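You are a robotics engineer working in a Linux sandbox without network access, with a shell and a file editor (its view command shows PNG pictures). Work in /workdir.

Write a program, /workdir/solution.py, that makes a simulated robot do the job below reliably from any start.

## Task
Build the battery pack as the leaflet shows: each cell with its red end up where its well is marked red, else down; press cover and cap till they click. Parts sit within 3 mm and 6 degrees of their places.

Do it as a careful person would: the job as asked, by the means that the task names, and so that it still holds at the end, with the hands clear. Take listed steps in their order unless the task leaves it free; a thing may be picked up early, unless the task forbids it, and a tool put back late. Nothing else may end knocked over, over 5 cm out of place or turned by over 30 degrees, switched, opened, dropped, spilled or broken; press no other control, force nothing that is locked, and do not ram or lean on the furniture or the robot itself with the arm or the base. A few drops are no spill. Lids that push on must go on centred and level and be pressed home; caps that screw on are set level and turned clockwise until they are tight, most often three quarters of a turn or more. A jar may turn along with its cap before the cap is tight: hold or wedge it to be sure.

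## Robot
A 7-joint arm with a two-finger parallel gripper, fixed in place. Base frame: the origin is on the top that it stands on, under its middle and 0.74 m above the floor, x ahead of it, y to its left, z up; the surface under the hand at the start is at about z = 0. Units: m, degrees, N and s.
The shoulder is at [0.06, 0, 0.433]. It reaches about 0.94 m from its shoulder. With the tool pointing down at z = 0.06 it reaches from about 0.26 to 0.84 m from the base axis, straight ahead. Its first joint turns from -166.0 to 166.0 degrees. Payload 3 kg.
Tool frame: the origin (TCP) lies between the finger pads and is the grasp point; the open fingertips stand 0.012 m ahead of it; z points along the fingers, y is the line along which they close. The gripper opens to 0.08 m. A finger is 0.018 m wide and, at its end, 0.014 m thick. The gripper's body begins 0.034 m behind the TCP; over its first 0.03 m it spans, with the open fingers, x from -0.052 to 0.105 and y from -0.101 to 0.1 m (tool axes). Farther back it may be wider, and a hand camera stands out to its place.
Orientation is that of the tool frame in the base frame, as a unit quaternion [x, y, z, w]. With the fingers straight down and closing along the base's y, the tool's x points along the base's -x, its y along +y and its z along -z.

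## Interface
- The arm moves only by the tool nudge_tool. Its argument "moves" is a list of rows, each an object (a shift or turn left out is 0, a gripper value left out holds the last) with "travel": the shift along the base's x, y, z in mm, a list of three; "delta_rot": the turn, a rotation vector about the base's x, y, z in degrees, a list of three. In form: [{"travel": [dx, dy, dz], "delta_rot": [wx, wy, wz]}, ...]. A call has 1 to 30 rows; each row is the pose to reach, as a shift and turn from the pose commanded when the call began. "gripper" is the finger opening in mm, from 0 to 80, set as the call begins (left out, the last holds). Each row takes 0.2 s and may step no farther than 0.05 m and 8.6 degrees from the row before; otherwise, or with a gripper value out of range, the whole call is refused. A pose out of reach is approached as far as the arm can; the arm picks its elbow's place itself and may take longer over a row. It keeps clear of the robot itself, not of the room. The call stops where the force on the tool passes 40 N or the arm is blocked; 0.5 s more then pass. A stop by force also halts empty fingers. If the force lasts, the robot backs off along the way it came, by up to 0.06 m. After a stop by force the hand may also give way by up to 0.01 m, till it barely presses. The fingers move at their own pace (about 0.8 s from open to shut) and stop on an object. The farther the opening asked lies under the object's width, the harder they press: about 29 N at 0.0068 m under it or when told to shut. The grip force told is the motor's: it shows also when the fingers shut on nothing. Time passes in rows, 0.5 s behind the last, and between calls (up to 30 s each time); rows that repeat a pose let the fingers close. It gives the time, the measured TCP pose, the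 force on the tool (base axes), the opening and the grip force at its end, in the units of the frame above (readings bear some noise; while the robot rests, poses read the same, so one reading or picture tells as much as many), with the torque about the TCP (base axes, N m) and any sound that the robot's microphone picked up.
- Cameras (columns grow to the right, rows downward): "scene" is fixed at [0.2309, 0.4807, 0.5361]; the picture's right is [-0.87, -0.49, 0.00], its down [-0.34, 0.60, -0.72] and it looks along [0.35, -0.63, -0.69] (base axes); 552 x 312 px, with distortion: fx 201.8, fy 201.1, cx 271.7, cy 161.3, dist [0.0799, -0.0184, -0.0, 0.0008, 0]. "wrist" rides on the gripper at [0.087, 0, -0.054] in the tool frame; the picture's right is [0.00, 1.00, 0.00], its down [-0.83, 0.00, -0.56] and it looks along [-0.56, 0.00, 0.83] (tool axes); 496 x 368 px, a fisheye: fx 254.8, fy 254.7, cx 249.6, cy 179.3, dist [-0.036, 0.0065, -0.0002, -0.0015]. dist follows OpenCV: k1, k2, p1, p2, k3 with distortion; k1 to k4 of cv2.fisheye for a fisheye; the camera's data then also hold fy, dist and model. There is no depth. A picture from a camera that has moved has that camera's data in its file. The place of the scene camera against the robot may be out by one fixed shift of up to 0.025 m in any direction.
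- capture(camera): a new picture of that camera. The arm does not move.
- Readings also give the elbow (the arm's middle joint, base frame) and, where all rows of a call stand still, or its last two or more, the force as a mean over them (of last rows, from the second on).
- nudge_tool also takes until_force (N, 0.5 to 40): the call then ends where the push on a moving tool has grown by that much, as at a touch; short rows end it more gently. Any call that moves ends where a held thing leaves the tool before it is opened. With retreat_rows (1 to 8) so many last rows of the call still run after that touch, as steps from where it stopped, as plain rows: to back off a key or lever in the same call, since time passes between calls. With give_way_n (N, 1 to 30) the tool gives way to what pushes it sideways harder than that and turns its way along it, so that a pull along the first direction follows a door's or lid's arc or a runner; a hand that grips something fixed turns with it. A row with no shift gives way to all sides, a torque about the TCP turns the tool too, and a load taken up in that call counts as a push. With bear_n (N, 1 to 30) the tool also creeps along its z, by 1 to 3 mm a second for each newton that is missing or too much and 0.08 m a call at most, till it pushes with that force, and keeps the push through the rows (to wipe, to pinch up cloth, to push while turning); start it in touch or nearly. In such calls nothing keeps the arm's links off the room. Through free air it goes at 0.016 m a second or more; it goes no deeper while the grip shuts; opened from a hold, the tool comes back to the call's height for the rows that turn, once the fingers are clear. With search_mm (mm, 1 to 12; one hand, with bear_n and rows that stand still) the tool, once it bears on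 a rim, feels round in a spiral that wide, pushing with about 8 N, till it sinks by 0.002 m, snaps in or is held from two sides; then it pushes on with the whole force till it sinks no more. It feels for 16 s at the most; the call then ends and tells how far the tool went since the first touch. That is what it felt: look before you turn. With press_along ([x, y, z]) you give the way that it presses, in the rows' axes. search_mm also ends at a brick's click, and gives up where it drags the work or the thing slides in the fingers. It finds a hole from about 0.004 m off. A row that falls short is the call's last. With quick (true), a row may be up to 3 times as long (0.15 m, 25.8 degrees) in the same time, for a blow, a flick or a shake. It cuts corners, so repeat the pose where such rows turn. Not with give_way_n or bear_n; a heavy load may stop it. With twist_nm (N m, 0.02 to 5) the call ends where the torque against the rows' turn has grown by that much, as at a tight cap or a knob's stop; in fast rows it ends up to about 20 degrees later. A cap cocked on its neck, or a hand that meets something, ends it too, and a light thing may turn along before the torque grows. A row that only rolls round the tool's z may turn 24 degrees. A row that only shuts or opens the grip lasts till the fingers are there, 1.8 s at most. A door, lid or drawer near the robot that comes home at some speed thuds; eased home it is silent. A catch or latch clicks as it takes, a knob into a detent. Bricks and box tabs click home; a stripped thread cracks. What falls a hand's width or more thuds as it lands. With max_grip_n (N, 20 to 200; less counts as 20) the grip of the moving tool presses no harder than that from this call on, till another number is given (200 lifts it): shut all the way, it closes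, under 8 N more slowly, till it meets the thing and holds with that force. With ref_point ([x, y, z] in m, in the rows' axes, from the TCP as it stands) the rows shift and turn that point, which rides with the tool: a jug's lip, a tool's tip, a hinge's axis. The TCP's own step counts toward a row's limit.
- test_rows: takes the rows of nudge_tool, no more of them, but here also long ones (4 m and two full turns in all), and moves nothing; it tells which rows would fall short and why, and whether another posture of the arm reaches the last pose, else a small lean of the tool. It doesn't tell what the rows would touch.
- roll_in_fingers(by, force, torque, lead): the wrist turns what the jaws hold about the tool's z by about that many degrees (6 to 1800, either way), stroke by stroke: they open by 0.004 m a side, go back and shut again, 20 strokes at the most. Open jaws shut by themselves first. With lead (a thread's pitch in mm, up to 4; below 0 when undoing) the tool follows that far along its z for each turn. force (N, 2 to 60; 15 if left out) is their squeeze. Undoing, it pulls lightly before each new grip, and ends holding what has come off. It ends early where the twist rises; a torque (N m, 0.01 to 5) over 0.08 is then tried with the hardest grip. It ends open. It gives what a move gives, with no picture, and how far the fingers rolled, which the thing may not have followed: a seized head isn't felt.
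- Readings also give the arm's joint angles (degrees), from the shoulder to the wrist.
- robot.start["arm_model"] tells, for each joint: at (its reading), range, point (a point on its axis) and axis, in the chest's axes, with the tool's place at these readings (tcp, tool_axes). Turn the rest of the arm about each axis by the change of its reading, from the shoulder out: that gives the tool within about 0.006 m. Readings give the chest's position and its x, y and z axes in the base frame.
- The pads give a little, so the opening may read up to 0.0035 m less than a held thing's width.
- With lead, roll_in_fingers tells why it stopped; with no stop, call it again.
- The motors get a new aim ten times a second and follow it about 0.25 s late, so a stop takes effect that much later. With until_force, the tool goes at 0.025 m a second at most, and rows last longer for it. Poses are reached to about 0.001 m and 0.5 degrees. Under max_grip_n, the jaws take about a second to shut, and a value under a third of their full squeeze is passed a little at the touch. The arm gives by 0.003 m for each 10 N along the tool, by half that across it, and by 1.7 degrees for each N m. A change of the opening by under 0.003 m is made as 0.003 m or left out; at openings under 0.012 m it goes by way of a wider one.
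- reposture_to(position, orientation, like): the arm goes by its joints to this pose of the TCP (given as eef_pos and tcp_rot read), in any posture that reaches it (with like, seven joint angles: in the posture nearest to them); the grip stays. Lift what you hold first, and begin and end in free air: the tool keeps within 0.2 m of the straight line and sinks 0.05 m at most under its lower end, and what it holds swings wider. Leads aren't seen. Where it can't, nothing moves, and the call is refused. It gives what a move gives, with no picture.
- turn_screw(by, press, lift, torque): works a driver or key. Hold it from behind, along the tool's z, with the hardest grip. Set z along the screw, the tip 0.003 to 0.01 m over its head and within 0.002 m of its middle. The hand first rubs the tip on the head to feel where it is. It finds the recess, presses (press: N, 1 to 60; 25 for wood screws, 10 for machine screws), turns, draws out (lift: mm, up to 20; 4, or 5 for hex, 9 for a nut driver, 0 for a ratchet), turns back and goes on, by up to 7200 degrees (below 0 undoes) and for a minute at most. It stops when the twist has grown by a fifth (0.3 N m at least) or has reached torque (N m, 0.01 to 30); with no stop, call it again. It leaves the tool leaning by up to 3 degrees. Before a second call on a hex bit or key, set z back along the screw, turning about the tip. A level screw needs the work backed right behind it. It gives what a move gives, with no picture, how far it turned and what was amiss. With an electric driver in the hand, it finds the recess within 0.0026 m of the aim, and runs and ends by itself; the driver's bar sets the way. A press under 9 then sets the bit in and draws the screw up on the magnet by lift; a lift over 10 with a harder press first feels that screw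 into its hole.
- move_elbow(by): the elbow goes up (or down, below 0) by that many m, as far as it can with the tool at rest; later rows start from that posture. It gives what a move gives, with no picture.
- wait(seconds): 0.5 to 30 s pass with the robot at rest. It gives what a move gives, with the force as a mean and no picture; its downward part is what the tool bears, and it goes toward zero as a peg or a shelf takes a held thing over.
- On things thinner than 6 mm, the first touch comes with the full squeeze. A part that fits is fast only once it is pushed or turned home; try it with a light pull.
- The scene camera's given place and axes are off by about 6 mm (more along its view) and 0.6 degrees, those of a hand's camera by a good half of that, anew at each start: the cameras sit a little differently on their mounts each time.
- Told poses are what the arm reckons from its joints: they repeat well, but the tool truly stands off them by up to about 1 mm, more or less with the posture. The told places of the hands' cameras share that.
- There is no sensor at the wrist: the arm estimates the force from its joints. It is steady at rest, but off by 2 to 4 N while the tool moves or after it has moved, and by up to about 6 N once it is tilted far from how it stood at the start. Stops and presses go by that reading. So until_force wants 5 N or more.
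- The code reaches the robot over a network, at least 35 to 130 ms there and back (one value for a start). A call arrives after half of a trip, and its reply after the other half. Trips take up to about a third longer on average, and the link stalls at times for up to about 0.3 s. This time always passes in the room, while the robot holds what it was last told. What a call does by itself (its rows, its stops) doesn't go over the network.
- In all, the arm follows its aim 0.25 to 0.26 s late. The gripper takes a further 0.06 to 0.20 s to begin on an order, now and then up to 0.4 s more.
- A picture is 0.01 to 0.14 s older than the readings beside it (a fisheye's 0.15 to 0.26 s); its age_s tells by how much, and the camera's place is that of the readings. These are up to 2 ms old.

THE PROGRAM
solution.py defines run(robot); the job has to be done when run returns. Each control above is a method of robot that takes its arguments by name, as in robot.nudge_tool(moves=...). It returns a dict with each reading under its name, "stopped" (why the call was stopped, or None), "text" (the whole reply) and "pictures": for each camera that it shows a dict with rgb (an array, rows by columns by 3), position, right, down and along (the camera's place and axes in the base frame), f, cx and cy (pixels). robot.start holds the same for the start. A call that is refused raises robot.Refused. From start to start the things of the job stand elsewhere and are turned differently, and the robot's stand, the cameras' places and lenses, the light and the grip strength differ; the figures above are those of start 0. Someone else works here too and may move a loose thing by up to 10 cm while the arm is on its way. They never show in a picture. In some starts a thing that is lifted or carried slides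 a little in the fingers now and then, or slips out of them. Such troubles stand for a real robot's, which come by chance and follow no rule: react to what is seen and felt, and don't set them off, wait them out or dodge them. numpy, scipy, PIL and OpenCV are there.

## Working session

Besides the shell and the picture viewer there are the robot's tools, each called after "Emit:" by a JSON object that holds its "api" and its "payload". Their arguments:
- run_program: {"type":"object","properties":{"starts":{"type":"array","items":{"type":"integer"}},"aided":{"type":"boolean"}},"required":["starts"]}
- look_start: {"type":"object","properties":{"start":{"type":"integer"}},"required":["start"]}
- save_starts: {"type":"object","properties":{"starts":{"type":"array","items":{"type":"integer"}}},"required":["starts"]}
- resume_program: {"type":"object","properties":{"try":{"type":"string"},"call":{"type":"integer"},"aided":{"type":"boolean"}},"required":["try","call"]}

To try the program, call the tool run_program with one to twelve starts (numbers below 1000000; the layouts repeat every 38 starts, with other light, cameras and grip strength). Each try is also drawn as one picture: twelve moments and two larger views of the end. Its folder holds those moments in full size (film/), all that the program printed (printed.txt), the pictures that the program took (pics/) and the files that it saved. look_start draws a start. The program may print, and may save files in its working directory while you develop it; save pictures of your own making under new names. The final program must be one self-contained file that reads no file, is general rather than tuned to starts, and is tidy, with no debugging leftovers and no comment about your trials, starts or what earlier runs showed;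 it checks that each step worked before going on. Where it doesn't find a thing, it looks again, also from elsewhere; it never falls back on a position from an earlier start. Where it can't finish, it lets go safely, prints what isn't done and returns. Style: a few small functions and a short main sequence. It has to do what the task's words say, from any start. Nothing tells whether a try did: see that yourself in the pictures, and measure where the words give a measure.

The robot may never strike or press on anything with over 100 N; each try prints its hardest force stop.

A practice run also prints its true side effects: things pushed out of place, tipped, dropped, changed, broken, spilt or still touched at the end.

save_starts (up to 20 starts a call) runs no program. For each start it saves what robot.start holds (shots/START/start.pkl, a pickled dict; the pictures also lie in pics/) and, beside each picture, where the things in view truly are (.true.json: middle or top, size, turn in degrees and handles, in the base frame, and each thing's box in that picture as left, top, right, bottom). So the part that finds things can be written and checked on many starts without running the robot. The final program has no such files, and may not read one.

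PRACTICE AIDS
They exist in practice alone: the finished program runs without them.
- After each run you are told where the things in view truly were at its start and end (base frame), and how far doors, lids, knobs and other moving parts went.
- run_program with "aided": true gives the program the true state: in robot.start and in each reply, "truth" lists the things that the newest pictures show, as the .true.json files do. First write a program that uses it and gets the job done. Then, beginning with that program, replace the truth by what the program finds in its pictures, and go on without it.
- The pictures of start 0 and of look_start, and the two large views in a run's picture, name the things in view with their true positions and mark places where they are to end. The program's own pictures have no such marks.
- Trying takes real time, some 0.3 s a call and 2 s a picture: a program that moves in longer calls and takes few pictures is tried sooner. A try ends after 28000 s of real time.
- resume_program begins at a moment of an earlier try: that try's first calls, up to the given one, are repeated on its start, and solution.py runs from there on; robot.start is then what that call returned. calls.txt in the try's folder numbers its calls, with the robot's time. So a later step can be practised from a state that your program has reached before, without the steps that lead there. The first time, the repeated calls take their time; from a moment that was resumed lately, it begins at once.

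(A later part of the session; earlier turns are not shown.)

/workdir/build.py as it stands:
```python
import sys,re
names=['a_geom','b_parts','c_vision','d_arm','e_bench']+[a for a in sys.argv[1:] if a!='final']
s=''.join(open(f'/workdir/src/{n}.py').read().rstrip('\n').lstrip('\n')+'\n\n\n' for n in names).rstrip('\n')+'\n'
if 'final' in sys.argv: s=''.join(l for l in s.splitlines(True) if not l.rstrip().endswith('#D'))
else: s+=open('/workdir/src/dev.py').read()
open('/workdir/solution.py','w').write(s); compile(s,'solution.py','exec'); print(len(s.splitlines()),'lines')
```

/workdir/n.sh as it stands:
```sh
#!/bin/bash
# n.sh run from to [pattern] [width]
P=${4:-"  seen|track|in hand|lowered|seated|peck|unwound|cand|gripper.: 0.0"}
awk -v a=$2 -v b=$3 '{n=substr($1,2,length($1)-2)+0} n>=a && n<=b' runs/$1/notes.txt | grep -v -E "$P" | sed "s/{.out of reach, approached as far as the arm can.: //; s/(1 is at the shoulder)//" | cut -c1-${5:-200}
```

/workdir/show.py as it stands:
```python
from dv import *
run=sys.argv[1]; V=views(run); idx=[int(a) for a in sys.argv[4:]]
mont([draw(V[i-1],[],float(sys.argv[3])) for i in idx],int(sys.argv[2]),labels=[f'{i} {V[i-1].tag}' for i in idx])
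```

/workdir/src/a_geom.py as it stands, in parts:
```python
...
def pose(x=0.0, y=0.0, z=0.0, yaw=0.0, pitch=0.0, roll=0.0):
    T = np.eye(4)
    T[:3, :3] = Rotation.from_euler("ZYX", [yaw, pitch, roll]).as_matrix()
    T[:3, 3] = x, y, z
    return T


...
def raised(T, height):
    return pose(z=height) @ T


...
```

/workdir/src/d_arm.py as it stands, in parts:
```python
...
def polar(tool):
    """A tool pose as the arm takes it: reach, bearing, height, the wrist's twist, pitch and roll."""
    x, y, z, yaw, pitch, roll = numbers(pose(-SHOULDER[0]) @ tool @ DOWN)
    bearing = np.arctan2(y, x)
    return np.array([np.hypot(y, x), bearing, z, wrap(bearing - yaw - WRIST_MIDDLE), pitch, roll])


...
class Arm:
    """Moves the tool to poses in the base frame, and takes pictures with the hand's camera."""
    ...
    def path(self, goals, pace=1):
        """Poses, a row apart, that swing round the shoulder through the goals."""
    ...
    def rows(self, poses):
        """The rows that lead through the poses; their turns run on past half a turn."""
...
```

```bash
cd /workdir && ./n.sh 027_start8 9 400 "  seen|track|lowered|seated|peck|unwound|cand|gripper.: 0.0"
```

```text
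[9] calib [1.1, -4.4, -0.2, 0.0, -0.4, 0.2] [183.7, 466.1, -0.0, 45.1, 0.0, 0.0] 0.83
[9] find leaflet [100.8, 699.8, -0.3, 44.4, 0.0, 0.0] 0.75 0.93
[9] == spacer [0.0, 0.0, 14.3]
[9]   unwinding [16.0, -14.1, 64.3, 151.3, 21.9, 36.8, -61.0]
[9]   plan spacer [-4.2, 505.5, -0.0, 37.7, 0.0, -0.0] grasp [0.0, 0.0, 45.0, 90.0, 0.0, 0.0] cost 2.05 0.05 unreached 0 0 twists [ 15. -15.]
[11]   near [-4.0, 505.5, -0.0, 37.5, 0.0, 0.0] 0.91
[12]   gripped [-0.3, -0.2, -0.0, -0.0, 0.2, -0.1] 0.84
[13]   in hand [-0.4  0.3 -0.4  0. ] 0.83 0.91 
[14]   in hand [-0.3  0.2 -0.   0.1] 0.93 0.95 
[15] == red-up cell [-39.0, 13.0, 0.0]
[15]   plan red-up cell [62.5, 400.3, 0.0, 120.0, 0.0, 0.0] grasp [0.0, 0.0, 44.0, 0.0, 0.0, 0.0] cost 0.05 0.14 unreached 0 0 twists [ 15. -41.]
[17]   near [62.0, 401.1, -0.0, 120.0, 0.0, 0.0] 0.89
[18]   gripped [0.6, -0.2, -0.7, 0.1, 0.1, 0.1] 0.92
[19]   in hand [ 0.2 -0.2 -0.1 -0.2] 0.76 0.75 
[20] == red-up cell [-13.0, -13.0, 0.0]
[20]   plan red-up cell [73.6, 309.9, -0.0, 120.0, 0.0, 0.0] grasp [0.0, 0.0, 44.0, 0.0, 15.0, 0.0] cost 0.79 0.81 unreached 0 0 twists [ 12. -16.]
[22]   near [73.3, 310.3, -0.0, 120.0, 0.0, 0.0] 0.75
[23]   gripped [0.9, -0.3, -0.1, 0.2, 0.0, -0.1] 0.77
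[23] SETBACK the red-up cell slipped from the fingers [145.5, 408.9, 129.2, -49.6, -15.1, 179.9]
[26] == red-up cell [-13.0, -13.0, 0.0]
[26]   plan red-up cell [110.1, 374.1, 8.4, 37.5, 55.2, 0.0] grasp [-5.5, 0.0, 36.0, 180.0, 60.0, -0.0] cost 2.57 3.00 unreached 0 0 twists [-93.  -1.]
[28]   near [109.9, 374.0, 4.1, 37.5, 49.7, 0.1] 0.80
[29]   gripped [-1.9, -1.0, 2.6, 3.9, 9.4, 2.3] 0.57
[30]   in hand [-3.7  6.1 14.9 -0.2] 0.30 0.69 SLID
[30]    mv t=178 {'until_force': 6} err [-0.3  0.3  8. ] TOUCH  F [-1.8, -1.2, 0.3] w 21.30 27.20
[31] == red-up cell [-13.0, -13.0, 0.0]
[31]   plan red-up cell [195.1, 658.4, 0.0, 120.0, 0.0, 0.0] grasp [0.0, 0.0, 44.0, 0.0, 0.0, 0.0] cost 0.01 0.37 unreached 0 0 twists [  3. -16.]
[33]   near [195.2, 658.3, -0.0, 120.0, 0.0, 0.0] 0.74
[34]   gripped [0.3, -0.3, -0.4, 0.0, -0.0, 0.3] 0.78
[34] SETBACK the red-up cell slipped from the fingers [194.8, 658.1, 128.7, -60.0, 0.0, -179.7]
[37] == red-up cell [-13.0, -13.0, 0.0]
[37]   plan red-up cell [169.1, 710.9, 9.8, -166.3, 87.1, -0.0] grasp [-4.0, 0.0, 21.5, -90.0, 0.0, 90.0] cost 23.53 0.03 unreached 0 0 twists [24. -9.]
[39]   near [168.6, 711.1, 12.0, 13.7, 88.4, -179.9] 0.65
[39]    mv t=236 {'until_force': 8} err [ 0.1 -0.9  5.5] TOUCH  F [-0.4, 0.3, 0.1] w 60.90 0.00
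[39] SETBACK the hand met something over the red-up cell [147.7, 705.1, 20.9, -76.2, -0.0, -179.7]
[42] == red-up cell [-13.0, -13.0, 0.0]
[42]   plan red-up cell [169.0, 710.8, 10.6, 105.1, 60.0, -88.3] grasp [-4.0, 0.0, 21.5, 90.0, 0.0, -90.0] cost 14.97 1.33 unreached 0 0 twists [-155. -139.]
[43] SETBACK something is in the way of the red-up cell [149.1, 703.4, 141.9, 103.1, -30.1, 179.8]
[46] == red-up cell [-13.0, -13.0, 0.0]
[46]   plan red-up cell [169.2, 710.8, 10.5, 104.3, 60.0, -89.0] grasp [-4.0, 0.0, 21.5, 90.0, 0.0, -90.0] cost 18.25 1.33 unreached 0 0 twists [-155. -139.]
[47] SETBACK something is in the way of the red-up cell [148.9, 703.0, 141.8, 103.4, -29.9, 179.4]
[50] == red-up cell [-13.0, -13.0, 0.0]
[50]   plan red-up cell [-32.0, 361.2, -0.0, 150.0, 0.0, 0.0] grasp [0.0, 0.0, 44.0, 0.0, 0.0, 0.0] cost 0.00 0.37 unreached 0 0 twists [ -1. -16.]
[52]   near [-33.0, 360.6, -0.0, 150.0, 0.0, 0.0] 0.88
[53]   gripped [0.6, -0.3, 0.2, 0.1, 0.2, 0.1] 0.75
[54]   in hand [ 1.1  2.2 -0.2 -0.1] 0.22 0.80 SLID
[55] == red-up cell [13.0, 13.0, 0.0]
[55]   plan red-up cell [487.0, 572.9, -0.0, 90.0, 0.0, 0.0] grasp [0.0, 0.0, 44.0, 0.0, 0.0, 0.0] cost 0.03 0.37 unreached 0 0 twists [  8. -15.]
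[57]   near [486.7, 573.5, -0.0, 90.0, -0.0, 0.0] 0.96
[58]   gripped [0.4, -0.3, -0.1, -0.3, -0.1, -0.2] 0.90
[59]   in hand [ 0.1 -0.  -0.1 -0.1] 0.78 0.79 
[60] == red-up cell [39.0, -13.0, 0.0]
[68] SETBACK no red-up cell was found [225.1, 576.6, 269.2, -15.9, -20.3, -179.8]
[71] == red-up cell [39.0, -13.0, 0.0]
[79] SETBACK no red-up cell was found [225.2, 576.6, 270.3, -16.4, -20.3, -180.0]
[82] == red-up cell [39.0, -13.0, 0.0]
[90] SETBACK no red-up cell was found [225.9, 576.9, 270.0, -16.1, -20.1, 179.9]
[93] == red-up cell [39.0, -13.0, 0.0]
[101] SETBACK no red-up cell was found [225.6, 576.1, 269.8, -16.0, -20.1, -179.7]
[104] == red-up cell [39.0, -13.0, 0.0]
[112] SETBACK no red-up cell was found [225.3, 576.3, 270.1, -16.1, -20.0, -180.0]
[115] == red-up cell [39.0, -13.0, 0.0]
[123] SETBACK no red-up cell was found [225.9, 576.2, 269.6, -16.0, -20.3, -179.9]
[126] == red-up cell [39.0, -13.0, 0.0]
[134] SETBACK no red-up cell was found [224.3, 577.1, 269.5, -16.0, -20.0, 179.8]
[137] == red-up cell [39.0, -13.0, 0.0]
[145] SETBACK no red-up cell was found [224.6, 576.7, 269.6, -16.0, -19.9, 179.8]
[148] == red-up cell [39.0, -13.0, 0.0]
[156] SETBACK no red-up cell was found [224.8, 576.6, 269.3, -15.7, -19.9, 180.0]
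[156] cpu 1101.03
```

```bash
cd /workdir && ./n.sh 027_start32 9 400 | head -120
```

```text
[9] calib [-1.7, -1.3, -1.1, -0.1, 0.1, -0.3] [309.7, 250.0, 0.0, 0.1, 0.0, 0.0] 0.87
[9] find leaflet [233.7, 455.1, -0.8, -1.3, 0.0, 0.0] 0.85 0.93
[9] == spacer [0.0, 0.0, 14.3]
[9]   unwinding [-60.3, 20.6, 105.2, 150.3, -32.1, 39.9, -22.1]
[9]   plan spacer [320.9, 88.7, -0.0, 36.4, 0.0, 0.0] grasp [0.0, 0.0, 33.0, 0.0, 0.0, 0.0] cost 0.11 0.31 unreached 0 0 twists [27. 90.]
[11]   near [320.6, 88.6, -0.0, 36.4, 0.0, -0.0] 0.89
[12]   gripped [0.3, -0.1, -0.6, -0.2, -0.3, -0.3] 0.82
[15] == red-up cell [-39.0, 13.0, 0.0]
[15]   plan red-up cell [303.5, 356.1, 0.0, 90.0, 0.0, 0.0] grasp [0.0, 0.0, 44.0, 0.0, 0.0, 0.0] cost 0.04 0.08 unreached 0 0 twists [ 11. -24.]
[17]   near [303.8, 357.0, 0.0, 90.0, 0.0, 0.0] 0.79
[18]   gripped [0.2, -0.1, -0.1, 0.2, -0.5, 0.2] 0.74
[20] == red-up cell [-13.0, -13.0, 0.0]
[20]   plan red-up cell [228.7, 78.0, -0.0, 30.0, 0.0, 0.0] grasp [0.0, 0.0, 44.0, 0.0, 30.0, 0.0] cost 1.64 1.50 unreached 0 0 twists [40. -0.]
[22]   near [229.1, 78.1, -0.0, 30.0, 0.0, 0.0] 0.90
[23]   gripped [-0.1, -0.1, -0.4, -0.1, 0.1, -0.2] 0.85
[25] == red-up cell [13.0, 13.0, 0.0]
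[25]   plan red-up cell [593.7, 196.5, 0.0, 60.0, 0.0, 0.0] grasp [0.0, 0.0, 44.0, 0.0, 0.0, 0.0] cost 0.02 0.31 unreached 0 0 twists [ 5. -0.]
[27]   near [594.1, 196.5, -0.0, 60.0, 0.0, 0.0] 0.88
[28]   gripped [0.8, -0.2, 0.4, -0.0, 0.1, 0.2] 0.93
[30] == red-up cell [39.0, -13.0, 0.0]
[30]   plan red-up cell [419.9, -24.8, -0.0, 30.0, 0.0, 0.0] grasp [0.0, 0.0, 44.0, 0.0, 0.0, 0.0] cost 0.04 0.13 unreached 0 0 twists [ 11. -36.]
[32]   near [419.4, -24.5, -0.0, 30.0, 0.0, 0.0] 0.96
[33]   gripped [0.9, -0.0, 0.0, -0.1, -0.3, -0.2] 0.93
[33] DROP red-up cell 15 16 [361.4, 214.9, 130.8]
[33] SETBACK it was dropped [361.4, 214.9, 130.8, -67.3, 0.3, 179.9]
[36] == red-up cell [39.0, -13.0, 0.0]
[36]   plan red-up cell [419.4, 101.7, 10.8, 118.1, 89.2, 0.0] grasp [-4.0, 0.0, 21.5, -90.0, 0.0, 90.0] cost 0.17 0.03 unreached 0 0 twists [ 36. -10.]
[38]   near [420.0, 102.4, 11.1, -61.9, 89.2, -178.7] 0.83
[39]   gripped [-1.5, -0.2, 0.7, -1.4, -0.2, 1.1] 0.51
[40]    mv t=239 {'until_force': 6} err [ 0.5 -0.  12.9] TOUCH  F [0.0, 1.5, -2.1] w 42.80 33.60
[41] == red-up cell [39.0, -13.0, 0.0]
[41]   plan red-up cell [416.5, 21.9, 10.6, -28.6, 89.9, -180.0] grasp [-5.5, 0.0, 36.0, 0.0, -40.0, 0.0] cost 4.21 2.07 unreached 0 0 twists [-99. -21.]
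[43]   near [416.0, 21.0, 9.9, -28.6, 89.4, 178.9] 0.78
[44]   gripped [-0.7, -0.2, 0.6, -0.2, -0.5, 0.3] 0.66
[45]    mv t=269 {'until_force': 6} err [-0.4  0.4 13.1] TOUCH  F [-1.5, 2.0, -0.1] w 21.50 33.90
[46] == red-up cell [39.0, -13.0, 0.0]
[46]   plan red-up cell [318.5, 121.9, 0.0, 60.0, 0.0, 0.0] grasp [0.0, 0.0, 44.0, 0.0, 0.0, 0.0] cost 0.04 0.13 unreached 0 0 twists [ 10. -36.]
[48]   near [318.7, 121.1, -0.0, 60.0, 0.0, 0.0] 0.90
[49]   gripped [0.4, 0.0, 0.0, -0.0, -0.1, 0.2] 0.82
[51] == white-up cell [-39.0, -13.0, 0.0]
[51]   plan white-up cell [459.7, 213.7, 5.0, 60.0, 0.0, 0.0] grasp [0.0, 0.0, 44.0, 0.0, 0.0, 0.0] cost 0.05 0.12 unreached 0 0 twists [13. 33.]
[53]   near [459.7, 212.9, 5.0, 60.0, 0.0, 0.0] 0.89
[54]   gripped [0.4, -0.2, 0.5, 0.1, -0.2, -0.1] 0.90
[54] DROP white-up cell 4 12 [459.3, 212.7, 135.7]
[54] SETBACK it was dropped [459.3, 212.7, 135.7, -120.3, 0.2, 179.9]
[57] == white-up cell [-39.0, -13.0, 0.0]
[57]   plan white-up cell [458.9, 212.7, 5.0, 90.0, 0.0, 0.0] grasp [0.0, 0.0, 44.0, 0.0, 0.0, 0.0] cost 0.06 0.12 unreached 0 0 twists [-17.  33.]
[59]   near [459.1, 212.7, 5.0, 90.0, 0.0, 0.0] 0.72
[60]   gripped [-0.2, -0.0, 0.4, -0.2, 0.2, -0.0] 0.77
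[60] DROP white-up cell 12 12 [272.0, 235.0, 136.1]
[60] SETBACK it was dropped [272.0, 235.0, 136.1, -119.7, -0.1, -179.8]
[63] == white-up cell [-39.0, -13.0, 0.0]
[63]   unwinding [125.2, -31.7, -81.2, 148.8, -45.5, 46.6, -12.7]
[63]   plan white-up cell [145.7, 229.8, 5.0, 58.2, 0.0, 0.0] grasp [0.0, 0.0, 44.0, 0.0, 30.0, 0.0] cost 7.08 1.64 unreached 0 0 twists [56. 33.]
[65]   gripped [0.3, -0.7, -0.4, 0.3, -0.0, -0.1] 0.00
[65]    mv t=405 {} err [ -60.7 -164.2 -206.1]  "row 2 (row 2: the arm would meet the robot's body; short by 0.025 m and 0.0 degrees)"} F [-1.7, -0.9, -2.4] w 21.30 33.50
[65]    mv t=406 {} err [-125.9   -5.7  -55.6]  "row 1 (row 1: the arm would meet the robot's body; short by 0.018 m and 0.0 degrees)"} F [-1.6, -0.8, -2.3] w 21.30 33.80
[65] SETBACK the arm fell short [146.0, 229.3, 73.9, -122.1, -30.0, -179.9]
[65]    mv t=406 {} err [  0.   0. -40.]  "row 1 (row 1: the arm would meet the robot's body; short by 0.02 m and 0.0 degrees)"} F [-1.7, -0.9, -2.3] w 21.30 33.70
[65]    mv t=408 {} err [ -61.5 -164.  -206.1]  "row 1 (row 1: the arm would meet the robot's body; short by 0.025 m and 0.0 degrees)"} F [-1.7, -0.7, -2.4] w 21.30 33.30
[65] SETBACK the hand can't get at the white-up cell [146.0, 229.3, 73.9, -122.1, -30.0, -179.9]
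[65]    mv t=409 {} err [  0.   0. -40.]  "row 1 (row 1: the arm would meet the robot's body; short by 0.02 m and 0.0 degrees)"} F [-1.7, -0.8, -2.4] w 21.30 34.20
[65]    mv t=410 {} err [ -61.5 -164.  -206.1]  "row 1 (row 1: the arm would meet the robot's body; short by 0.025 m and 0.0 degrees)"} F [-1.7, -0.9, -2.4] w 21.30 34.10
[65] SETBACK the hand can't get at the white-up cell [146.0, 229.3, 73.9, -122.1, -30.0, -179.9]
[65]    mv t=411 {} err [  0.   0. -40.]  "row 1 (row 1: the arm would meet the robot's body; short by 0.02 m and 0.0 degrees)"} F [-1.7, -1.0, -2.4] w 21.30 33.80
[65]    mv t=412 {} err [ -61.5 -164.  -206.1]  "row 1 (row 1: the arm would meet the robot's body; short by 0.025 m and 0.0 degrees)"} F [-1.7, -0.9, -2.4] w 21.30 34.00
[65] SETBACK the hand can't get at the white-up cell [146.0, 229.3, 73.9, -122.1, -30.0, -179.9]
[65]    mv t=413 {} err [  0.   0. -40.]  "row 1 (row 1: the arm would meet the robot's body; short by 0.02 m and 0.0 degrees)"} F [-1.8, -0.9, -2.4] w 21.30 34.40
[65]    mv t=415 {} err [ -61.5 -164.  -206.1]  "row 1 (row 1: the arm would meet the robot's body; short by 0.025 m and 0.0 degrees)"} F [-1.7, -0.9, -2.5] w 21.30 33.50
[65] SETBACK the hand can't get at the white-up cell [146.0, 229.3, 73.9, -122.1, -30.0, -179.9]
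[65]    mv t=416 {} err [  0.   0. -40.]  "row 1 (row 1: the arm would meet the robot's body; short by 0.02 m and 0.0 degrees)"} F [-1.7, -0.9, -2.4] w 21.30 34.00
[65]    mv t=417 {} err [ -61.5 -164.  -206.1]  "row 1 (row 1: the arm would meet the robot's body; short by 0.025 m and 0.0 degrees)"} F [-1.6, -1.0, -2.4] w 21.30 34.20
[65] SETBACK the hand can't get at the white-up cell [146.0, 229.3, 73.9, -122.1, -30.0, -179.9]
[65]    mv t=418 {} err [  0.   0. -40.]  "row 1 (row 1: the arm would meet the robot's body; short by 0.02 m and 0.0 degrees)"} F [-1.6, -1.0, -2.4] w 21.30 33.70
[65]    mv t=419 {} err [ -61.5 -164.  -206.1]  "row 1 (row 1: the arm would meet the robot's body; short by 0.025 m and 0.0 degrees)"} F [-1.8, -0.9, -2.3] w 21.30 34.60
[65] SETBACK the hand can't get at the white-up cell [146.0, 229.3, 73.9, -122.1, -30.0, -179.9]
[65]    mv t=420 {} err [  0.   0. -40.]  "row 1 (row 1: the arm would meet the robot's body; short by 0.02 m and 0.0 degrees)"} F [-1.7, -1.0, -2.4] w 21.30 34.10
[65]    mv t=422 {} err [ -61.5 -164.  -206.1]  "row 1 (row 1: the arm would meet the robot's body; short by 0.025 m and 0.0 degrees)"} F [-1.7, -0.9, -2.4] w 21.30 33.80
[65] SETBACK the hand can't get at the white-up cell [146.0, 229.3, 73.9, -122.1, -30.0, -179.9]
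[65]    mv t=423 {} err [  0.   0. -40.]  "row 1 (row 1: the arm would meet the robot's body; short by 0.02 m and 0.0 degrees)"} F [-1.6, -0.9, -2.4] w 21.30 34.40
[65]    mv t=424 {} err [ -61.5 -164.  -206.1]  "row 1 (row 1: the arm would meet the robot's body; short by 0.025 m and 0.0 degrees)"} F [-1.7, -0.9, -2.5] w 21.30 34.10
[65] SETBACK the hand can't get at the white-up cell [146.0, 229.3, 73.9, -122.1, -30.0, -179.9]
[65]    mv t=425 {} err [  0.   0. -40.]  "row 1 (row 1: the arm would meet the robot's body; short by 0.02 m and 0.0 degrees)"} F [-1.6, -0.8, -2.4] w 21.30 35.00
[65]    mv t=426 {} err [ -61.5 -163.9 -206.1]  "row 1 (row 1: the arm would meet the robot's body; short by 0.025 m and 0.0 degrees)"} F [-1.6, -0.8, -2.4] w 21.30 34.50
[65] SETBACK the hand can't get at the white-up cell [146.0, 229.4, 73.9, -122.1, -30.0, -179.9]
[65]    mv t=427 {} err [  0.   -0.1 -40. ]  "row 1 (row 1: the arm would meet the robot's body; short by 0.02 m and 0.0 degrees)"} F [-1.7, -1.0, -2.5] w 21.30 34.70
[65]    mv t=428 {} err [ -61.5 -164.  -206.1]  "row 1 (row 1: the arm would meet the robot's body; short by 0.025 m and 0.0 degrees)"} F [-1.7, -0.9, -2.4] w 21.30 33.90
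[65] SETBACK the hand can't get at the white-up cell [146.0, 229.3, 73.9, -122.1, -30.0, -179.9]
[65]    mv t=430 {} err [  0.   0. -40.]  "row 1 (row 1: the arm would meet the robot's body; short by 0.02 m and 0.0 degrees)"} F [-1.6, -0.9, -2.4] w 21.30 34.10
[65]    mv t=431 {} err [ -61.5 -164.  -206.1]  "row 1 (row 1: the arm would meet the robot's body; short by 0.025 m and 0.0 degrees)"} F [-1.7, -0.8, -2.4] w 21.30 33.60
[65] SETBACK the hand can't get at the white-up cell [146.0, 229.3, 73.9, -122.1, -30.0, -179.9]
[65]    mv t=432 {} err [  0.   0. -40.]  "row 1 (row 1: the arm would meet the robot's body; short by 0.02 m and 0.0 degrees)"} F [-1.6, -0.9, -2.4] w 21.30 33.90
[65]    mv t=433 {} err [ -61.5 -164.  -206.1]  "row 1 (row 1: the arm would meet the robot's body; short by 0.025 m and 0.0 degrees)"} F [-1.7, -0.9, -2.4] w 21.30 33.90
[65] SETBACK the hand can't get at the white-up cell [146.0, 229.3, 73.9, -122.1, -30.0, -179.9]
[65]    mv t=434 {} err [  0.   0. -40.]  "row 1 (row 1: the arm would meet the robot's body; short by 0.02 m and 0.0 degrees)"} F [-1.7, -0.9, -2.3] w 21.30 33.40
[65]    mv t=435 {} err [ -61.5 -164.  -206.1]  "row 1 (row 1: the arm would meet the robot's body; short by 0.025 m and 0.0 degrees)"} F [-1.7, -0.8, -2.4] w 21.30 33.90
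[65] SETBACK the hand can't get at the white-up cell [146.0, 229.3, 73.9, -122.1, -30.0, -179.9]
[65]    mv t=436 {} err [  0.   0. -40.]  "row 1 (row 1: the arm would meet the robot's body; short by 0.02 m and 0.0 degrees)"} F [-1.6, -0.9, -2.4] w 21.30 34.30
[65]    mv t=438 {} err [ -61.5 -164.  -206.1]  "row 1 (row 1: the arm would meet the robot's body; short by 0.025 m and 0.0 degrees)"} F [-1.7, -0.8, -2.3] w 21.30 34.40
[65] SETBACK the hand can't get at the white-up cell [146.0, 229.3, 73.9, -122.1, -30.0, -179.9]
[65]    mv t=439 {} err [  0.   0. -40.]  "row 1 (row 1: the arm would meet the robot's body; short by 0.02 m and 0.0 degrees)"} F [-1.6, -0.9, -2.4] w 21.30 34.00
[65]    mv t=440 {} err [ -61.5 -164.  -206.1]  "row 1 (row 1: the arm would meet the robot's body; short by 0.025 m and 0.0 degrees)"} F [-1.6, -0.9, -2.5] w 21.30 34.10
[65] SETBACK the hand can't get at the white-up cell [146.0, 229.3, 73.9, -122.1, -30.0, -179.9]
[65]    mv t=441 {} err [  0.   0. -40.]  "row 1 (row 1: the arm would meet the robot's body; short by 0.02 m and 0.0 degrees)"} F [-1.7, -1.0, -2.5] w 21.30 34.00
[65]    mv t=442 {} err [ -61.5 -164.  -206.1]  "row 1 (row 1: the arm would meet the robot's body; short by 0.025 m and 0.0 degrees)"} F [-1.7, -0.8, -2.4] w 21.30 34.20
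[65]    mv t=444 {} err [   0.     0.  -146.1]  "row 1 (row 1: the arm would meet the robot's body; short by 0.024 m and 0.0 degrees)"} F [-1.7, -0.9, -2.4] w 21.30 34.30
[65] cpu 97.15
```

```bash
cd /workdir && awk '$2>385 && $2<408' runs/027_start32/calls.txt; python show.py 027_start32 2 1.5 64 65; cat src/x_t.py src/x_dbg.py
```

```text
238 388.9 s nudge_tool
239 392.1 s reposture_to
240 392.2 s test_rows
241 392.3 s test_rows
242 392.4 s test_rows
243 396.1 s nudge_tool
244 396.2 s capture
245 400.4 s nudge_tool
246 402.1 s nudge_tool
247 403.5 s nudge_tool
248 403.7 s capture
249 403.8 s test_rows
250 404.8 s nudge_tool
251 405.7 s nudge_tool
252 406.5 s nudge_tool
253 407.7 s nudge_tool
254 407.8 s test_rows
255 407.9 s test_rows
def run(robot):
    arm = Arm(robot)
    T = pose(0.4559, 0.2768, 0.0112, 172 * DEG, 89.5 * DEG, -177.4 * DEG)
    spot = raised(pose(0.2753, 0.2833), CELL_RADIUS) @ LAID[RED_CELL]
    for at in (RED_CELL.turned(T)[0], spot):
      for g in OVERHEAD:
        goal = at @ g.tool
        poses = arm.path(crossing(arm.aim, goal, 0.15) + [goal], 4)
        print(np.round(polar(goal), 2), len(poses), robot.test_rows(moves=arm.rows(poses))['text'][:300])
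def run(robot):
    arm = Arm(robot)
    def err(T): return np.r_[(arm.pose - T)[:3, 3] / MM, Rotation.from_matrix((arm.pose @ inv(T))[:3, :3]).as_rotvec(degrees=True)]
    def go(*g, **o): arm.attempt(*g, **o)
    def stats(tag, E):
        E = np.array(E); D = E - E.mean(0)
        note(tag, 'mean', E.mean(0).round(2), 'sd', E.std(0).round(2), 'ac', ((D[1:] * D[:-1]).sum(0) / (D * D).sum(0))[:2].round(1))
    for reach, twist in ((0.38, 60), (0.48, -40)):
        T = from_polar(reach, 0.6, 0.14, twist * DEG); go(raised(T, .05), T, T)
        for tag, step, opts in (('7.5mm', .0075, dict(until_force=6)), ('3mm', .003, dict(until_force=6)), ('1mm', .001, {}), ('0mm', 0, {})):
            top, bot = [], []
            for k in range(12):
                go(raised(T, step), raised(T, step)); top.append(err(raised(T, step)))
                go(T, **opts); bot.append(err(T))
            stats(tag + ' top', top); stats(tag + ' bot', bot); stats(tag + ' dif', np.array(bot) - top)
        bot = []
        for k in range(12):
            go(raised(T, .0075), raised(T, .0075)); go(*[raised(T, h * MM) for h in np.arange(7, -.1, -1)], until_force=6); bot.append(err(T))
        stats('slow bot', bot)
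        E = []
        for k in range(12):
            arm.aim = arm.pose; go(T, T); E.append(err(T))
        note('homing', np.array(E)[:, :2].round(1).tolist())
```

View /workdir/runs/027_start32/film/11_444s.png

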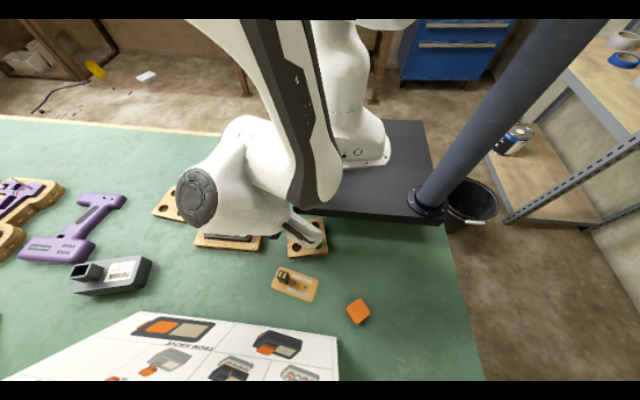

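```bash
cd /workdir && cat > src/x_t.py <<'EOF'
def run(robot):
    class R:
        pass
    s = robot.start
    print(s['joint angles'], s['elbow'], s['eef_pos'])
    arm = Arm.__new__(Arm); arm.robot, arm.state = robot, s; arm.aim = arm.pose; arm.load = None; arm.clicks = 0
    p = polar(arm.aim); print(p.round(3))
    out = np.array([np.cos(p[1]), np.sin(p[1]), 0])
    def t(tag, *goals):
        print(tag, robot.test_rows(moves=arm.rows(arm.path(goals, 0.3)))['text'][:230].replace('\n', ' '))
    t('up', raised(arm.aim, 0.1))
    for k in (0.2, 0.5, 1): t('diag %s' % k, pose(*(out * 0.1 * k + [0, 0, 0.1])) @ arm.aim)
    t('back', arm.aim @ pose(z=-0.1))
    t('x', pose(0.05, 0, 0.1) @ arm.aim); t('y', pose(0, 0.05, 0.1) @ arm.aim)
    for by in (0.05, -0.1):
        arm.state = robot.move_elbow(by=by); print(by, arm.state['joint angles'], arm.state['elbow'], arm.state['text'][-150:])
        t('up', raised(arm.aim, 0.1))
EOF
python build.py f_job x_t
```

```text
1184 lines
```

Emit:
{"api": "resume_program", "payload": {"try": "027_start32", "call": 248}}

```text
start 32: the program ran to its end; ended at 408 s after 11 calls; force stops 0; side effects: bp cell2 is still touched; picture: runs/028_start32/film.png
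truly, at the start (base frame, m): cell spacer middle [0.321, 0.089, 0.026], turned 36.0 degrees; battery cell middle [0.229, 0.078, 0.022], turned -34.0 degrees; battery cell middle [0.081, 0.27, 0.027], turned -167.0 degrees; battery cell middle [0.304, 0.356, 0.022], turned -78.0 degrees; battery cell middle [0.146, 0.23, 0.027], turned -167.0 degrees; battery cell middle [0.452, 0.16, 0.027], turned 172.0 degrees; battery cell middle [0.419, -0.025, 0.022], turned 145.0 degrees; battery cell middle [0.46, 0.213, 0.027], turned 172.0 degrees; battery cell middle [0.594, 0.196, 0.022], turned -50.0 degrees; link board middle [0.126, 0.367, 0.023], turned -13.0 degrees; battery cover middle [0.529, 0.387, 0.036], turned 13.0 degrees; terminal cap middle [-0.019, 0.409, 0.008], turned 39.0 degrees; battery case middle [0.313, 0.25, 0.021], turned 0.0 degrees; battery pack leaflet middle [0.236, 0.552, 0.133], turned -1.0 degrees; cell stand middle [0.483, 0.182, 0.009], turned -8.0 degrees; cell stand middle [0.113, 0.25, 0.009], turned 13.0 degrees
truly, at the end (base frame, m): cell spacer middle [0.309, 0.249, 0.04], turned 0.0 degrees; battery cell middle [0.081, 0.27, 0.027], turned -167.0 degrees; battery cell middle [0.452, 0.159, 0.027], turned 172.0 degrees; link board middle [0.126, 0.367, 0.023], turned -13.0 degrees; battery cover middle [0.529, 0.387, 0.036], turned 13.0 degrees; terminal cap middle [-0.019, 0.409, 0.008], turned 39.0 degrees; cell stand middle [0.113, 0.25, 0.009], turned 13.0 degrees; battery case middle [0.313, 0.249, 0.021], turned 0.0 degrees; battery pack leaflet middle [0.236, 0.552, 0.133], turned -1.0 degrees; cell stand middle [0.483, 0.182, 0.009], turned -8.0 degrees
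[56.3, 30.9, 7.9, 155.9, -2.5, 23.3, 8.7] [0.179, 0.2, 0.6621] [0.1462, 0.2293, 0.0493]
[ 2.450e-01  1.211e+00  4.900e-02  9.840e-01  5.230e-01 -1.000e-03]
up would fall short: row 3, 4, 5, 6, 7, 8 (row 3: the arm would meet the robot's body; short by 0.013 m and 0.0 degrees; another posture of the arm reaches the last pose)
diag 0.2 every row is in reach
diag 0.5 every row is in reach
diag 1 every row is in reach
back every row is in reach
x every row is in reach
y every row is in reach
0.05 [56.3, 30.9, 7.8, 155.9, -2.5, 23.3, 8.8] [0.179, 0.2, 0.6621] t of reach, approached as far as the arm can: row 1
chest position: [0.0, 0.0, 0.4331]
chest axes: [[1.0, 0.0, 0.0], [0.0, 1.0, 0.0], [0.0, 0.0, 1.0]]
up would fall short: row 3, 4, 5, 6, 7, 8 (row 3: the arm would meet the robot's body; short by 0.013 m and 0.0 degrees; another posture of the arm reaches the last pose)
-0.1 [-5.5, 55.6, 47.8, 149.8, -69.1, 52.1, 53.5] [0.3571, 0.0329, 0.5659]  52.1, 53.5]
elbow: [0.3571, 0.0329, 0.5659]
chest position: [0.0, 0.0, 0.4331]
chest axes: [[1.0, -0.0001, 0.0], [0.0001, 1.0, 0.0], [0.0, 0.0, 1.0]]
up would fall short: row 3, 4, 5, 6, 7, 8 (row 3: the arm would meet the robot's body; short by 0.013 m and 0.0 degrees; another posture of the arm reaches the last pose)
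```

```bash
cd /workdir && ./n.sh 027_start3 9 400 | uniq -c | cut -c6-190 | awk '!/can.t get at/ || c++<2' | head -90
```

```text
 1 [9] calib [2.2, -2.8, -3.1, 0.0, 0.5, -0.3] [200.8, -360.3, 0.0, 90.1, 0.0, 0.0] 0.78
 1 [9] find leaflet [416.0, -282.2, -2.2, -91.2, 0.0, 0.0] 0.87 0.85
 1 [9] == spacer [0.0, 0.0, 14.3]
 1 [9]   unwinding [-163.5, 59.7, 95.7, 145.8, -67.4, 68.2, 1.2]
 1 [9]   plan spacer [229.8, -161.6, -0.0, -88.2, -0.0, -0.0] grasp [0.0, 0.0, 33.0, 0.0, 15.0, 0.0] cost 1.17 0.99 unreached 0 0 twists [90. 66.]
 1 [11]   near [230.5, -161.8, -0.0, -88.2, 0.0, 0.0] 0.97
 1 [12]   gripped [-0.3, 0.1, 0.2, -0.4, -0.2, 0.3] 0.86
 1 [14]    mv t=87 {'until_force': 6} err [-0.1  0.2  0.9] TOUCH  F [-0.8, 2.8, 0.0] w 56.90 26.10
 1 [15] == red-up cell [-39.0, 13.0, 0.0]
 1 [15]   plan red-up cell [263.6, -322.3, -0.0, -0.0, 0.0, 0.0] grasp [0.0, 0.0, 44.0, 0.0, 0.0, 0.0] cost 0.04 0.17 unreached 0 0 twists [-13. -49.]
 1 [17]   near [265.1, -322.6, 0.0, -0.0, 0.0, -0.0] 0.83
 1 [18]   gripped [0.0, 0.0, 0.3, 0.1, 0.2, 0.1] 0.80
 1 [20] == red-up cell [-13.0, -13.0, 0.0]
 1 [20]   plan red-up cell [129.4, -245.5, -0.0, -30.0, 0.0, 0.0] grasp [0.0, 0.0, 44.0, 0.0, 15.0, 0.0] cost 0.75 0.83 unreached 0 0 twists [  1. -24.]
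 1 [22]   near [130.5, -245.5, -0.0, -30.0, 0.0, 0.0] 0.96
 1 [23]   gripped [0.4, 0.0, -0.1, -0.3, 0.3, 0.1] 0.79
 1 [25] == red-up cell [13.0, 13.0, 0.0]
 1 [25]   plan red-up cell [24.8, -466.2, -0.0, -60.0, 0.0, 0.0] grasp [0.0, 0.0, 44.0, 0.0, 0.0, 0.0] cost 0.04 0.39 unreached 0 0 twists [ 11. -22.]
 1 [27]   near [25.3, -465.9, -0.0, -60.0, 0.0, 0.0] 0.96
 1 [28]   gripped [-0.1, 0.1, 0.4, 0.0, -0.1, 0.2] 0.93
 1 [30] == red-up cell [39.0, -13.0, 0.0]
 1 [30]   plan red-up cell [55.7, -521.8, -0.0, -60.0, 0.0, 0.0] grasp [0.0, 0.0, 44.0, 0.0, 0.0, 0.0] cost 0.05 0.20 unreached 0 0 twists [ 15. -57.]
 1 [32]   near [56.2, -521.9, 0.0, -60.0, 0.0, 0.0] 0.98
 1 [33]   gripped [0.5, -0.0, 0.0, -0.4, 0.1, -0.1] 0.92
 1 [33] DROP red-up cell 10 16 [129.7, -466.1, 130.8]
 1 [33] SETBACK it was dropped [129.7, -466.1, 130.8, 164.9, 0.2, 180.0]
 1 [36] == red-up cell [39.0, -13.0, 0.0]
 1 [36]   plan red-up cell [128.8, -466.0, 0.0, -30.0, 0.0, 0.0] grasp [0.0, 0.0, 44.0, 0.0, 0.0, 0.0] cost 0.02 0.20 unreached 0 0 twists [ -7. -57.]
 1 [38]   near [129.4, -466.4, 0.0, -30.0, 0.0, 0.0] 0.91
 1 [39]   gripped [0.7, 0.0, -0.1, -0.1, -0.1, -0.0] 0.91
 1 [40]    mv t=226 {'until_force': 6} err [ 0.5 -0.3  3.3] TOUCH  F [-0.8, 0.6, -1.4] w 21.30 25.50
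 1 [41] == white-up cell [-39.0, -13.0, 0.0]
 1 [41]   plan white-up cell [195.7, -502.4, 5.0, -30.0, 0.0, 0.0] grasp [0.0, 0.0, 44.0, 0.0, 0.0, 0.0] cost 0.00 0.02 unreached 0 0 twists [0. 7.]
 1 [43]   near [196.0, -502.2, 5.0, -30.0, 0.0, 0.0] 0.88
 1 [44]   gripped [0.7, -0.1, -0.1, -0.1, -0.1, -0.1] 0.80
 1 [46] == white-up cell [-13.0, 13.0, 0.0]
 1 [46]   plan white-up cell [72.5, -254.9, 5.0, -30.0, 0.0, 0.0] grasp [0.0, 0.0, 44.0, 0.0, 0.0, 0.0] cost 1.30 0.39 unreached 0 0 twists [-12. -21.]
 1 [48]   near [72.5, -255.5, 5.0, -30.0, 0.0, 0.0] 0.90
 1 [49]   gripped [1.2, -0.0, 0.3, -0.2, 0.1, -0.1] 0.82
 1 [49] DROP white-up cell 11 12 [184.7, -343.8, 136.2]
 1 [49] SETBACK it was dropped [184.7, -343.8, 136.2, 175.3, -0.5, 179.8]
 1 [52] == white-up cell [-13.0, 13.0, 0.0]
 1 [52]   plan white-up cell [183.5, -342.5, 56.9, -27.3, -0.4, 0.1] grasp [0.0, 0.0, 44.0, 0.0, 0.0, 0.0] cost 0.03 0.39 unreached 0 0 twists [  2. -21.]
 1 [54]   near [183.1, -343.3, 56.8, -27.3, -0.1, -0.6] 0.82
 1 [55]   gripped [-1.8, 0.1, 0.7, -0.1, 0.8, 0.6] 0.66
 1 [55] DROP white-up cell 4 8 [183.6, -343.3, 188.3]
 1 [55] SETBACK it was dropped [183.6, -343.3, 188.3, 152.8, 0.2, -179.5]
 1 [58] == white-up cell [-13.0, 13.0, 0.0]
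 1 [58]   plan white-up cell [176.6, -197.3, 10.7, -83.2, 88.5, 0.0] grasp [-5.5, 0.0, 34.0, 0.0, -70.0, 0.0] cost 1.16 1.25 unreached 0 0 twists [66. 71.]
 1 [60]   near [176.4, -196.8, 12.4, 96.8, 88.3, -179.7] 0.60
 1 [61]   gripped [-0.2, -0.1, 0.0, 0.1, -0.5, -0.1] 0.50
 1 [62]    mv t=378 {'until_force': 6} err [ 0.  -0.6 12.7] TOUCH  F [-1.4, 0.7, 0.6] w 21.30 26.10
 1 [63] == white-up cell [-13.0, 13.0, 0.0]
 1 [63]   plan white-up cell [46.3, -444.9, 10.4, 59.7, 88.3, 180.0] grasp [-5.5, 0.0, 36.0, 0.0, -40.0, 0.0] cost 7.07 2.03 unreached 0 0 twists [ 71. -10.]
 1 [65]   near [46.6, -445.1, 13.0, -120.3, 89.2, -0.5] 0.57
 1 [66]   gripped [-0.1, 0.1, -0.5, -0.2, 0.3, 0.2] 0.60
 1 [67]    mv t=405 {'until_force': 6} err [ 1.4 -0.  12.9] TOUCH  F [-0.3, -0.7, 0.7] w 21.60 25.60
 1 [68] == white-up cell [-13.0, 13.0, 0.0]
 1 [68]   plan white-up cell [109.5, -467.0, -0.0, -30.0, 0.0, 0.0] grasp [0.0, 0.0, 44.0, 0.0, 0.0, 0.0] cost 0.03 0.39 unreached 0 0 twists [ -9. -21.]
 1 [70]   near [109.2, -466.5, -0.0, -30.0, 0.0, -0.0] 0.89
 1 [71]   gripped [0.1, 0.0, -0.1, 0.1, 0.1, 0.0] 0.81
 1 [71] DROP white-up cell 8 11 [176.0, -401.7, 131.0]
 1 [71] SETBACK it was dropped [176.0, -401.7, 131.0, 167.1, -0.2, -179.7]
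 1 [74] == white-up cell [-13.0, 13.0, 0.0]
 1 [74]   plan white-up cell [31.2, -450.6, 10.7, 167.4, 89.5, -0.0] grasp [-5.5, 0.0, 36.0, 0.0, -40.0, 0.0] cost 4.67 2.03 unreached 0 0 twists [139. -10.]
 1 [76]   near [30.6, -450.6, 11.8, 167.4, 89.7, 1.2] 0.60
 1 [77]   gripped [0.5, -0.1, 0.5, 0.5, 0.8, -0.7] 0.48
 1 [78]    mv t=481 {'until_force': 6} err [ 1.1 -0.1 13. ] TOUCH  F [-0.5, -1.2, 0.9] w 21.60 26.00
 1 [79] == white-up cell [-13.0, 13.0, 0.0]
 1 [79]   unwinding [-148.9, -14.7, 66.9, 151.0, 22.8, 37.2, -61.2]
 1 [79]   plan white-up cell [107.8, -466.3, 0.0, -60.0, 0.0, 0.0] grasp [0.0, 0.0, 44.0, 0.0, 0.0, 0.0] cost 0.07 0.39 unreached 0 0 twists [ 21. -21.]
 1 [81]   near [107.2, -465.7, -0.0, -60.0, 0.0, 0.0] 0.95
 1 [82]   gripped [0.3, -0.1, 0.5, 0.0, 0.3, -0.2] 0.80
 1 [82] DROP white-up cell 8 12 [166.8, -409.8, 130.4]
 1 [82] SETBACK it was dropped [166.8, -409.8, 130.4, 150.2, -0.4, 179.8]
 1 [85] == white-up cell [-13.0, 13.0, 0.0]
 1 [85]   plan white-up cell [-22.5, -422.5, 9.6, 77.7, 89.3, 0.0] grasp [-4.0, 0.0, 21.5, 180.0, 90.0, 0.0] cost 1.03 0.16 unreached 0 0 twists [ 46. -45.]
 1 [87]   near [-20.8, -423.1, 11.1, 77.7, 89.1, -0.6] 0.74
 1 [88]   gripped [1.1, 0.1, 0.3, 0.5, 1.4, -0.1] 0.55
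 1 [89]    mv t=561 {'until_force': 6} err [-0.2  0.3 12.5] TOUCH  F [0.7, 1.2, 1.0] w 21.10 25.60
 1 [90] == white-up cell [-13.0, 13.0, 0.0]
 1 [90]   plan white-up cell [81.0, -442.1, 11.2, 179.7, 88.4, 0.0] grasp [-5.5, 0.0, 36.0, 0.0, -40.0, 0.0] cost 3.55 2.04 unreached 0 0 twists [133. -13.]
 1 [92]   near [81.3, -441.7, 12.2, -0.3, 89.1, -179.5] 0.57
 1 [93]   gripped [-0.2, 0.2, -0.6, -0.4, 3.2, 0.3] 0.52
 1 [94]    mv t=594 {'until_force': 6} err [ 0.7  0.4 13.1] TOUCH  F [-0.5, -0.9, 0.6] w 21.60 25.90
 1 [95] == white-up cell [-13.0, 13.0, 0.0]
 1 [95]   plan white-up cell [85.1, -489.7, 0.0, 0.0, 0.0, 0.0] grasp [0.0, 0.0, 44.0, 0.0, 0.0, 0.0] cost 0.15 0.39 unreached 0 0 twists [-42. -21.]
 1 [97]   near [84.9, -489.1, -0.0, 0.0, 0.0, -0.0] 0.84
 1 [98]   gripped [0.7, 0.1, 0.2, 0.1, 0.2, -0.2] 0.72
 1 [100] == white-up cell [13.0, -13.0, 0.0]
```

```bash
cd /workdir && ./n.sh 027_start7 26 400 | cut -c1-190 | head -70
```

```text
[27] == red-up cell [-13.0, -13.0, 0.0]
[27]   plan red-up cell [529.1, 7.3, 11.0, 153.3, 88.8, 0.0] grasp [-5.5, 0.0, 36.0, 180.0, 60.0, -0.0] cost 4.02 3.00 unreached 0 0 twists [75.  1.]
[28]    mv t=195 {'until_force': 10} err [ 0.3  0.6 26.6]  'row 2 (row 2: joint 6 at its end ; short by 0.027 m and 0.0 degrees)'} F [0.8, -0.8, 0.7] w 39.70 0.10
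[28] SETBACK the arm fell short [498.2, 23.8, 65.7, 153.3, 28.9, -180.0]
[31] == red-up cell [-13.0, -13.0, 0.0]
[31]   plan red-up cell [529.2, 6.8, 11.1, -27.2, 90.0, 180.0] grasp [-5.5, 0.0, 36.0, 180.0, 60.0, -0.0] cost 6.33 3.00 unreached 0 0 twists [75.  1.]
[32]    mv t=224 {'until_force': 10} err [-0.5 -0.8 32.9]  'row 2 (row 2: joint 6 at its end ; short by 0.033 m and 0.0 degrees)'} F [-0.4, -1.4, 0.2] w 39.70 0.00
[32] SETBACK the arm fell short [497.3, 22.8, 71.0, 152.7, 29.7, -179.9]
[35] == red-up cell [-13.0, -13.0, 0.0]
[35]   plan red-up cell [529.2, 6.8, 11.3, -27.1, 89.6, -180.0] grasp [-4.0, 0.0, 21.5, -90.0, 0.0, 90.0] cost 0.08 0.21 unreached 0 0 twists [-16.  61.]
[37]   near [529.7, 7.5, 10.8, 152.9, 89.9, 0.8] 0.72
[38]   gripped [-0.6, -0.2, 0.2, -0.2, -0.1, -0.3] 0.73
[39]    mv t=269 {'until_force': 6} err [-0.5  0.5 12. ] TOUCH  F [-1.8, 0.1, 1.5] w 42.60 39.80
[40] == red-up cell [-13.0, -13.0, 0.0]
[40]   unwinding [-32.8, -9.9, 50.4, 151.8, 13.0, 35.0, -54.4]
[40]   plan red-up cell [443.3, 88.5, 10.6, -90.1, 88.8, -180.0] grasp [-5.5, 0.0, 36.0, 0.0, -40.0, 0.0] cost 5.53 2.03 unreached 0 0 twists [-27.   8.]
[42]   near [443.6, 88.6, 13.2, 89.9, 89.4, -0.6] 0.73
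[43]   gripped [0.1, 0.8, 0.2, -0.6, 0.8, 0.8] 0.60
[44]    mv t=300 {'until_force': 6} err [-0.8  0.1 13.5] TOUCH  F [0.1, 1.1, -0.3] w 21.10 40.00
[45] == red-up cell [-13.0, -13.0, 0.0]
[45]   plan red-up cell [171.9, -246.2, -0.0, 30.0, 0.0, 0.0] grasp [0.0, 0.0, 44.0, 0.0, -15.0, 0.0] cost 0.96 1.09 unreached 0 0 twists [-51. -96.]
[47]   near [173.6, -244.9, 0.0, 30.0, 0.0, 0.0] 0.83
[48]   gripped [1.6, 0.1, -0.3, 0.1, 0.2, -0.2] 0.52
[50] == red-up cell [13.0, 13.0, 0.0]
[50]   plan red-up cell [97.9, -224.7, 0.0, -120.0, 0.0, 0.0] grasp [0.0, 0.0, 44.0, 0.0, 45.0, 0.0] cost 2.55 3.66 unreached 0 0 twists [ 85. -14.]
[52]   near [97.1, -224.8, 0.0, -120.0, 0.0, 0.0] 0.80
[53]   gripped [-0.2, 0.4, 0.4, -0.3, 0.2, 0.1] 0.79
[53] DROP red-up cell 13 30 [202.9, -264.0, 131.2]
[53] SETBACK it was dropped [202.9, -264.0, 131.2, 107.6, -45.2, 179.7]
[56] == red-up cell [13.0, 13.0, 0.0]
[56]   plan red-up cell [194.1, -256.5, 0.0, -30.0, 0.0, 0.0] grasp [0.0, 0.0, 44.0, 0.0, 0.0, 0.0] cost 0.04 1.49 unreached 0 1 twists [13. 76.]
[58]   near [194.3, -256.8, 0.0, -30.0, 0.0, 0.0] 0.74
[59]   gripped [0.3, 0.5, -0.3, 0.0, -0.1, 0.1] 0.81
[59] DROP red-up cell 8 17 [261.8, -222.5, 130.6]
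[59] SETBACK it was dropped [261.8, -222.5, 130.6, 145.6, -0.2, -179.7]
[62] == red-up cell [13.0, 13.0, 0.0]
[62]   plan red-up cell [264.6, -222.5, 39.4, -61.1, -0.2, -0.1] grasp [0.0, 0.0, 44.0, 0.0, 0.0, 0.0] cost 0.22 1.49 unreached 0 1 twists [59. 76.]
[64]   near [264.7, -222.3, 39.5, -61.1, -0.0, 0.3] 0.85
[65]   gripped [0.5, 0.8, 0.4, -0.1, 0.4, 2.6] 0.83
[65] DROP red-up cell 6 13 [298.5, -184.4, 170.6]
[65] SETBACK it was dropped [298.5, -184.4, 170.6, 123.8, -0.3, -179.3]
[68] == red-up cell [13.0, 13.0, 0.0]
[68]   plan red-up cell [347.1, -95.0, 10.6, -85.4, 89.6, -0.0] grasp [-5.5, 0.0, 34.0, 0.0, -70.0, 0.0] cost 4.00 1.06 unreached 0 0 twists [106. -16.]
[69] SETBACK something is in the way of the red-up cell [350.3, -129.4, 100.1, 95.0, -19.5, 180.0]
[72] == red-up cell [13.0, 13.0, 0.0]
[72]   plan red-up cell [347.3, -94.8, 11.1, -85.6, 90.0, -0.0] grasp [-5.5, 0.0, 36.0, 180.0, 60.0, -0.0] cost 7.92 3.04 unreached 0 0 twists [-74. -12.]
[72]    mv t=512 {'gripper': 40.0} err [ 0.9 -0.4  1.1]  'row 6 (row 6: joint 5, 6 at its end ; short by 0.002 m and 7.0 degrees)'} F [-1.9, 1.4, -1.0] w 40.00 0.00
[72] SETBACK the arm fell short [350.9, -131.1, 102.0, -93.0, 28.3, -179.5]
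[72]    mv t=513 {} err [ -0.8   1.3 -31. ]  'row 1 (row 1: joint 5, 6 at its end ; short by 0.031 m and 0.0 degrees)'} F [-1.6, 1.4, -1.2] w 40.00 0.10
[74]    mv t=522 {} err [-31.2  14.9 -67.7]  'row 3 (row 3: joint 5, 6, 7 at its end ; short by 0.032 m and 1.0 degrees)'} F [-0.9, -0.2, -0.1] w 80.00 0.00
[74]   unwinding [-4.9, 22.4, -23.6, 126.5, -163.7, -32.6, 118.8]
[75] == red-up cell [13.0, 13.0, 0.0]
[75]   plan red-up cell [526.7, 203.6, 0.0, 60.0, 0.0, 0.0] grasp [0.0, 0.0, 44.0, 0.0, 0.0, 0.0] cost 0.03 1.28 unreached 0 0 twists [  9. -14.]
[77]   near [526.1, 201.6, -0.0, 60.0, 0.0, 0.0] 0.87
[78]   gripped [0.3, 0.4, 0.2, 0.3, -0.1, -0.4] 0.91
[80] == red-up cell [39.0, -13.0, 0.0]
[80]   unwinding [-50.5, -8.1, 37.8, 151.6, 8.5, 35.3, -50.8]
[84]   plan red-up cell [348.3, -94.4, 10.1, -86.5, 88.2, 0.0] grasp [-5.5, 0.0, 34.0, 0.0, -70.0, 0.0] cost 4.29 1.01 unreached 0 0 twists [108.   2.]
[85] SETBACK the red-up cell is no longer where it was [349.5, -128.1, 100.7, 93.7, -18.0, 180.0]
[88] == red-up cell [39.0, -13.0, 0.0]
[92]   unwinding [-5.2, -10.0, -51.1, 151.6, -13.4, 35.5, -35.7]
[92]   plan red-up cell [330.6, -96.0, 16.9, 132.8, 89.1, -180.0] grasp [-4.0, 0.0, 21.5, 0.0, -90.0, 0.0] cost 3.29 0.00 unreached 0 0 twists [71.  1.]
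[93] SETBACK the red-up cell is no longer where it was [345.0, -111.6, 100.3, 132.6, -1.0, 179.9]
[96] == red-up cell [39.0, -13.0, 0.0]
[104] SETBACK no red-up cell was found [251.5, -268.6, 269.9, -144.8, -20.0, 179.7]
[107] == red-up cell [39.0, -13.0, 0.0]
[107]   unwinding [69.5, 11.3, -122.0, 151.1, 16.6, 36.6, -57.1]
[107]   plan red-up cell [347.2, -93.6, 10.1, 94.3, 89.8, -180.0] grasp [-5.5, 0.0, 34.0, 0.0, -70.0, 0.0] cost 8.26 1.01 unreached 0 0 twists [107.   2.]
[108] SETBACK the red-up cell is no longer where it was [349.6, -127.8, 100.3, 94.2, -20.1, -179.4]
[111] == red-up cell [39.0, -13.0, 0.0]
```

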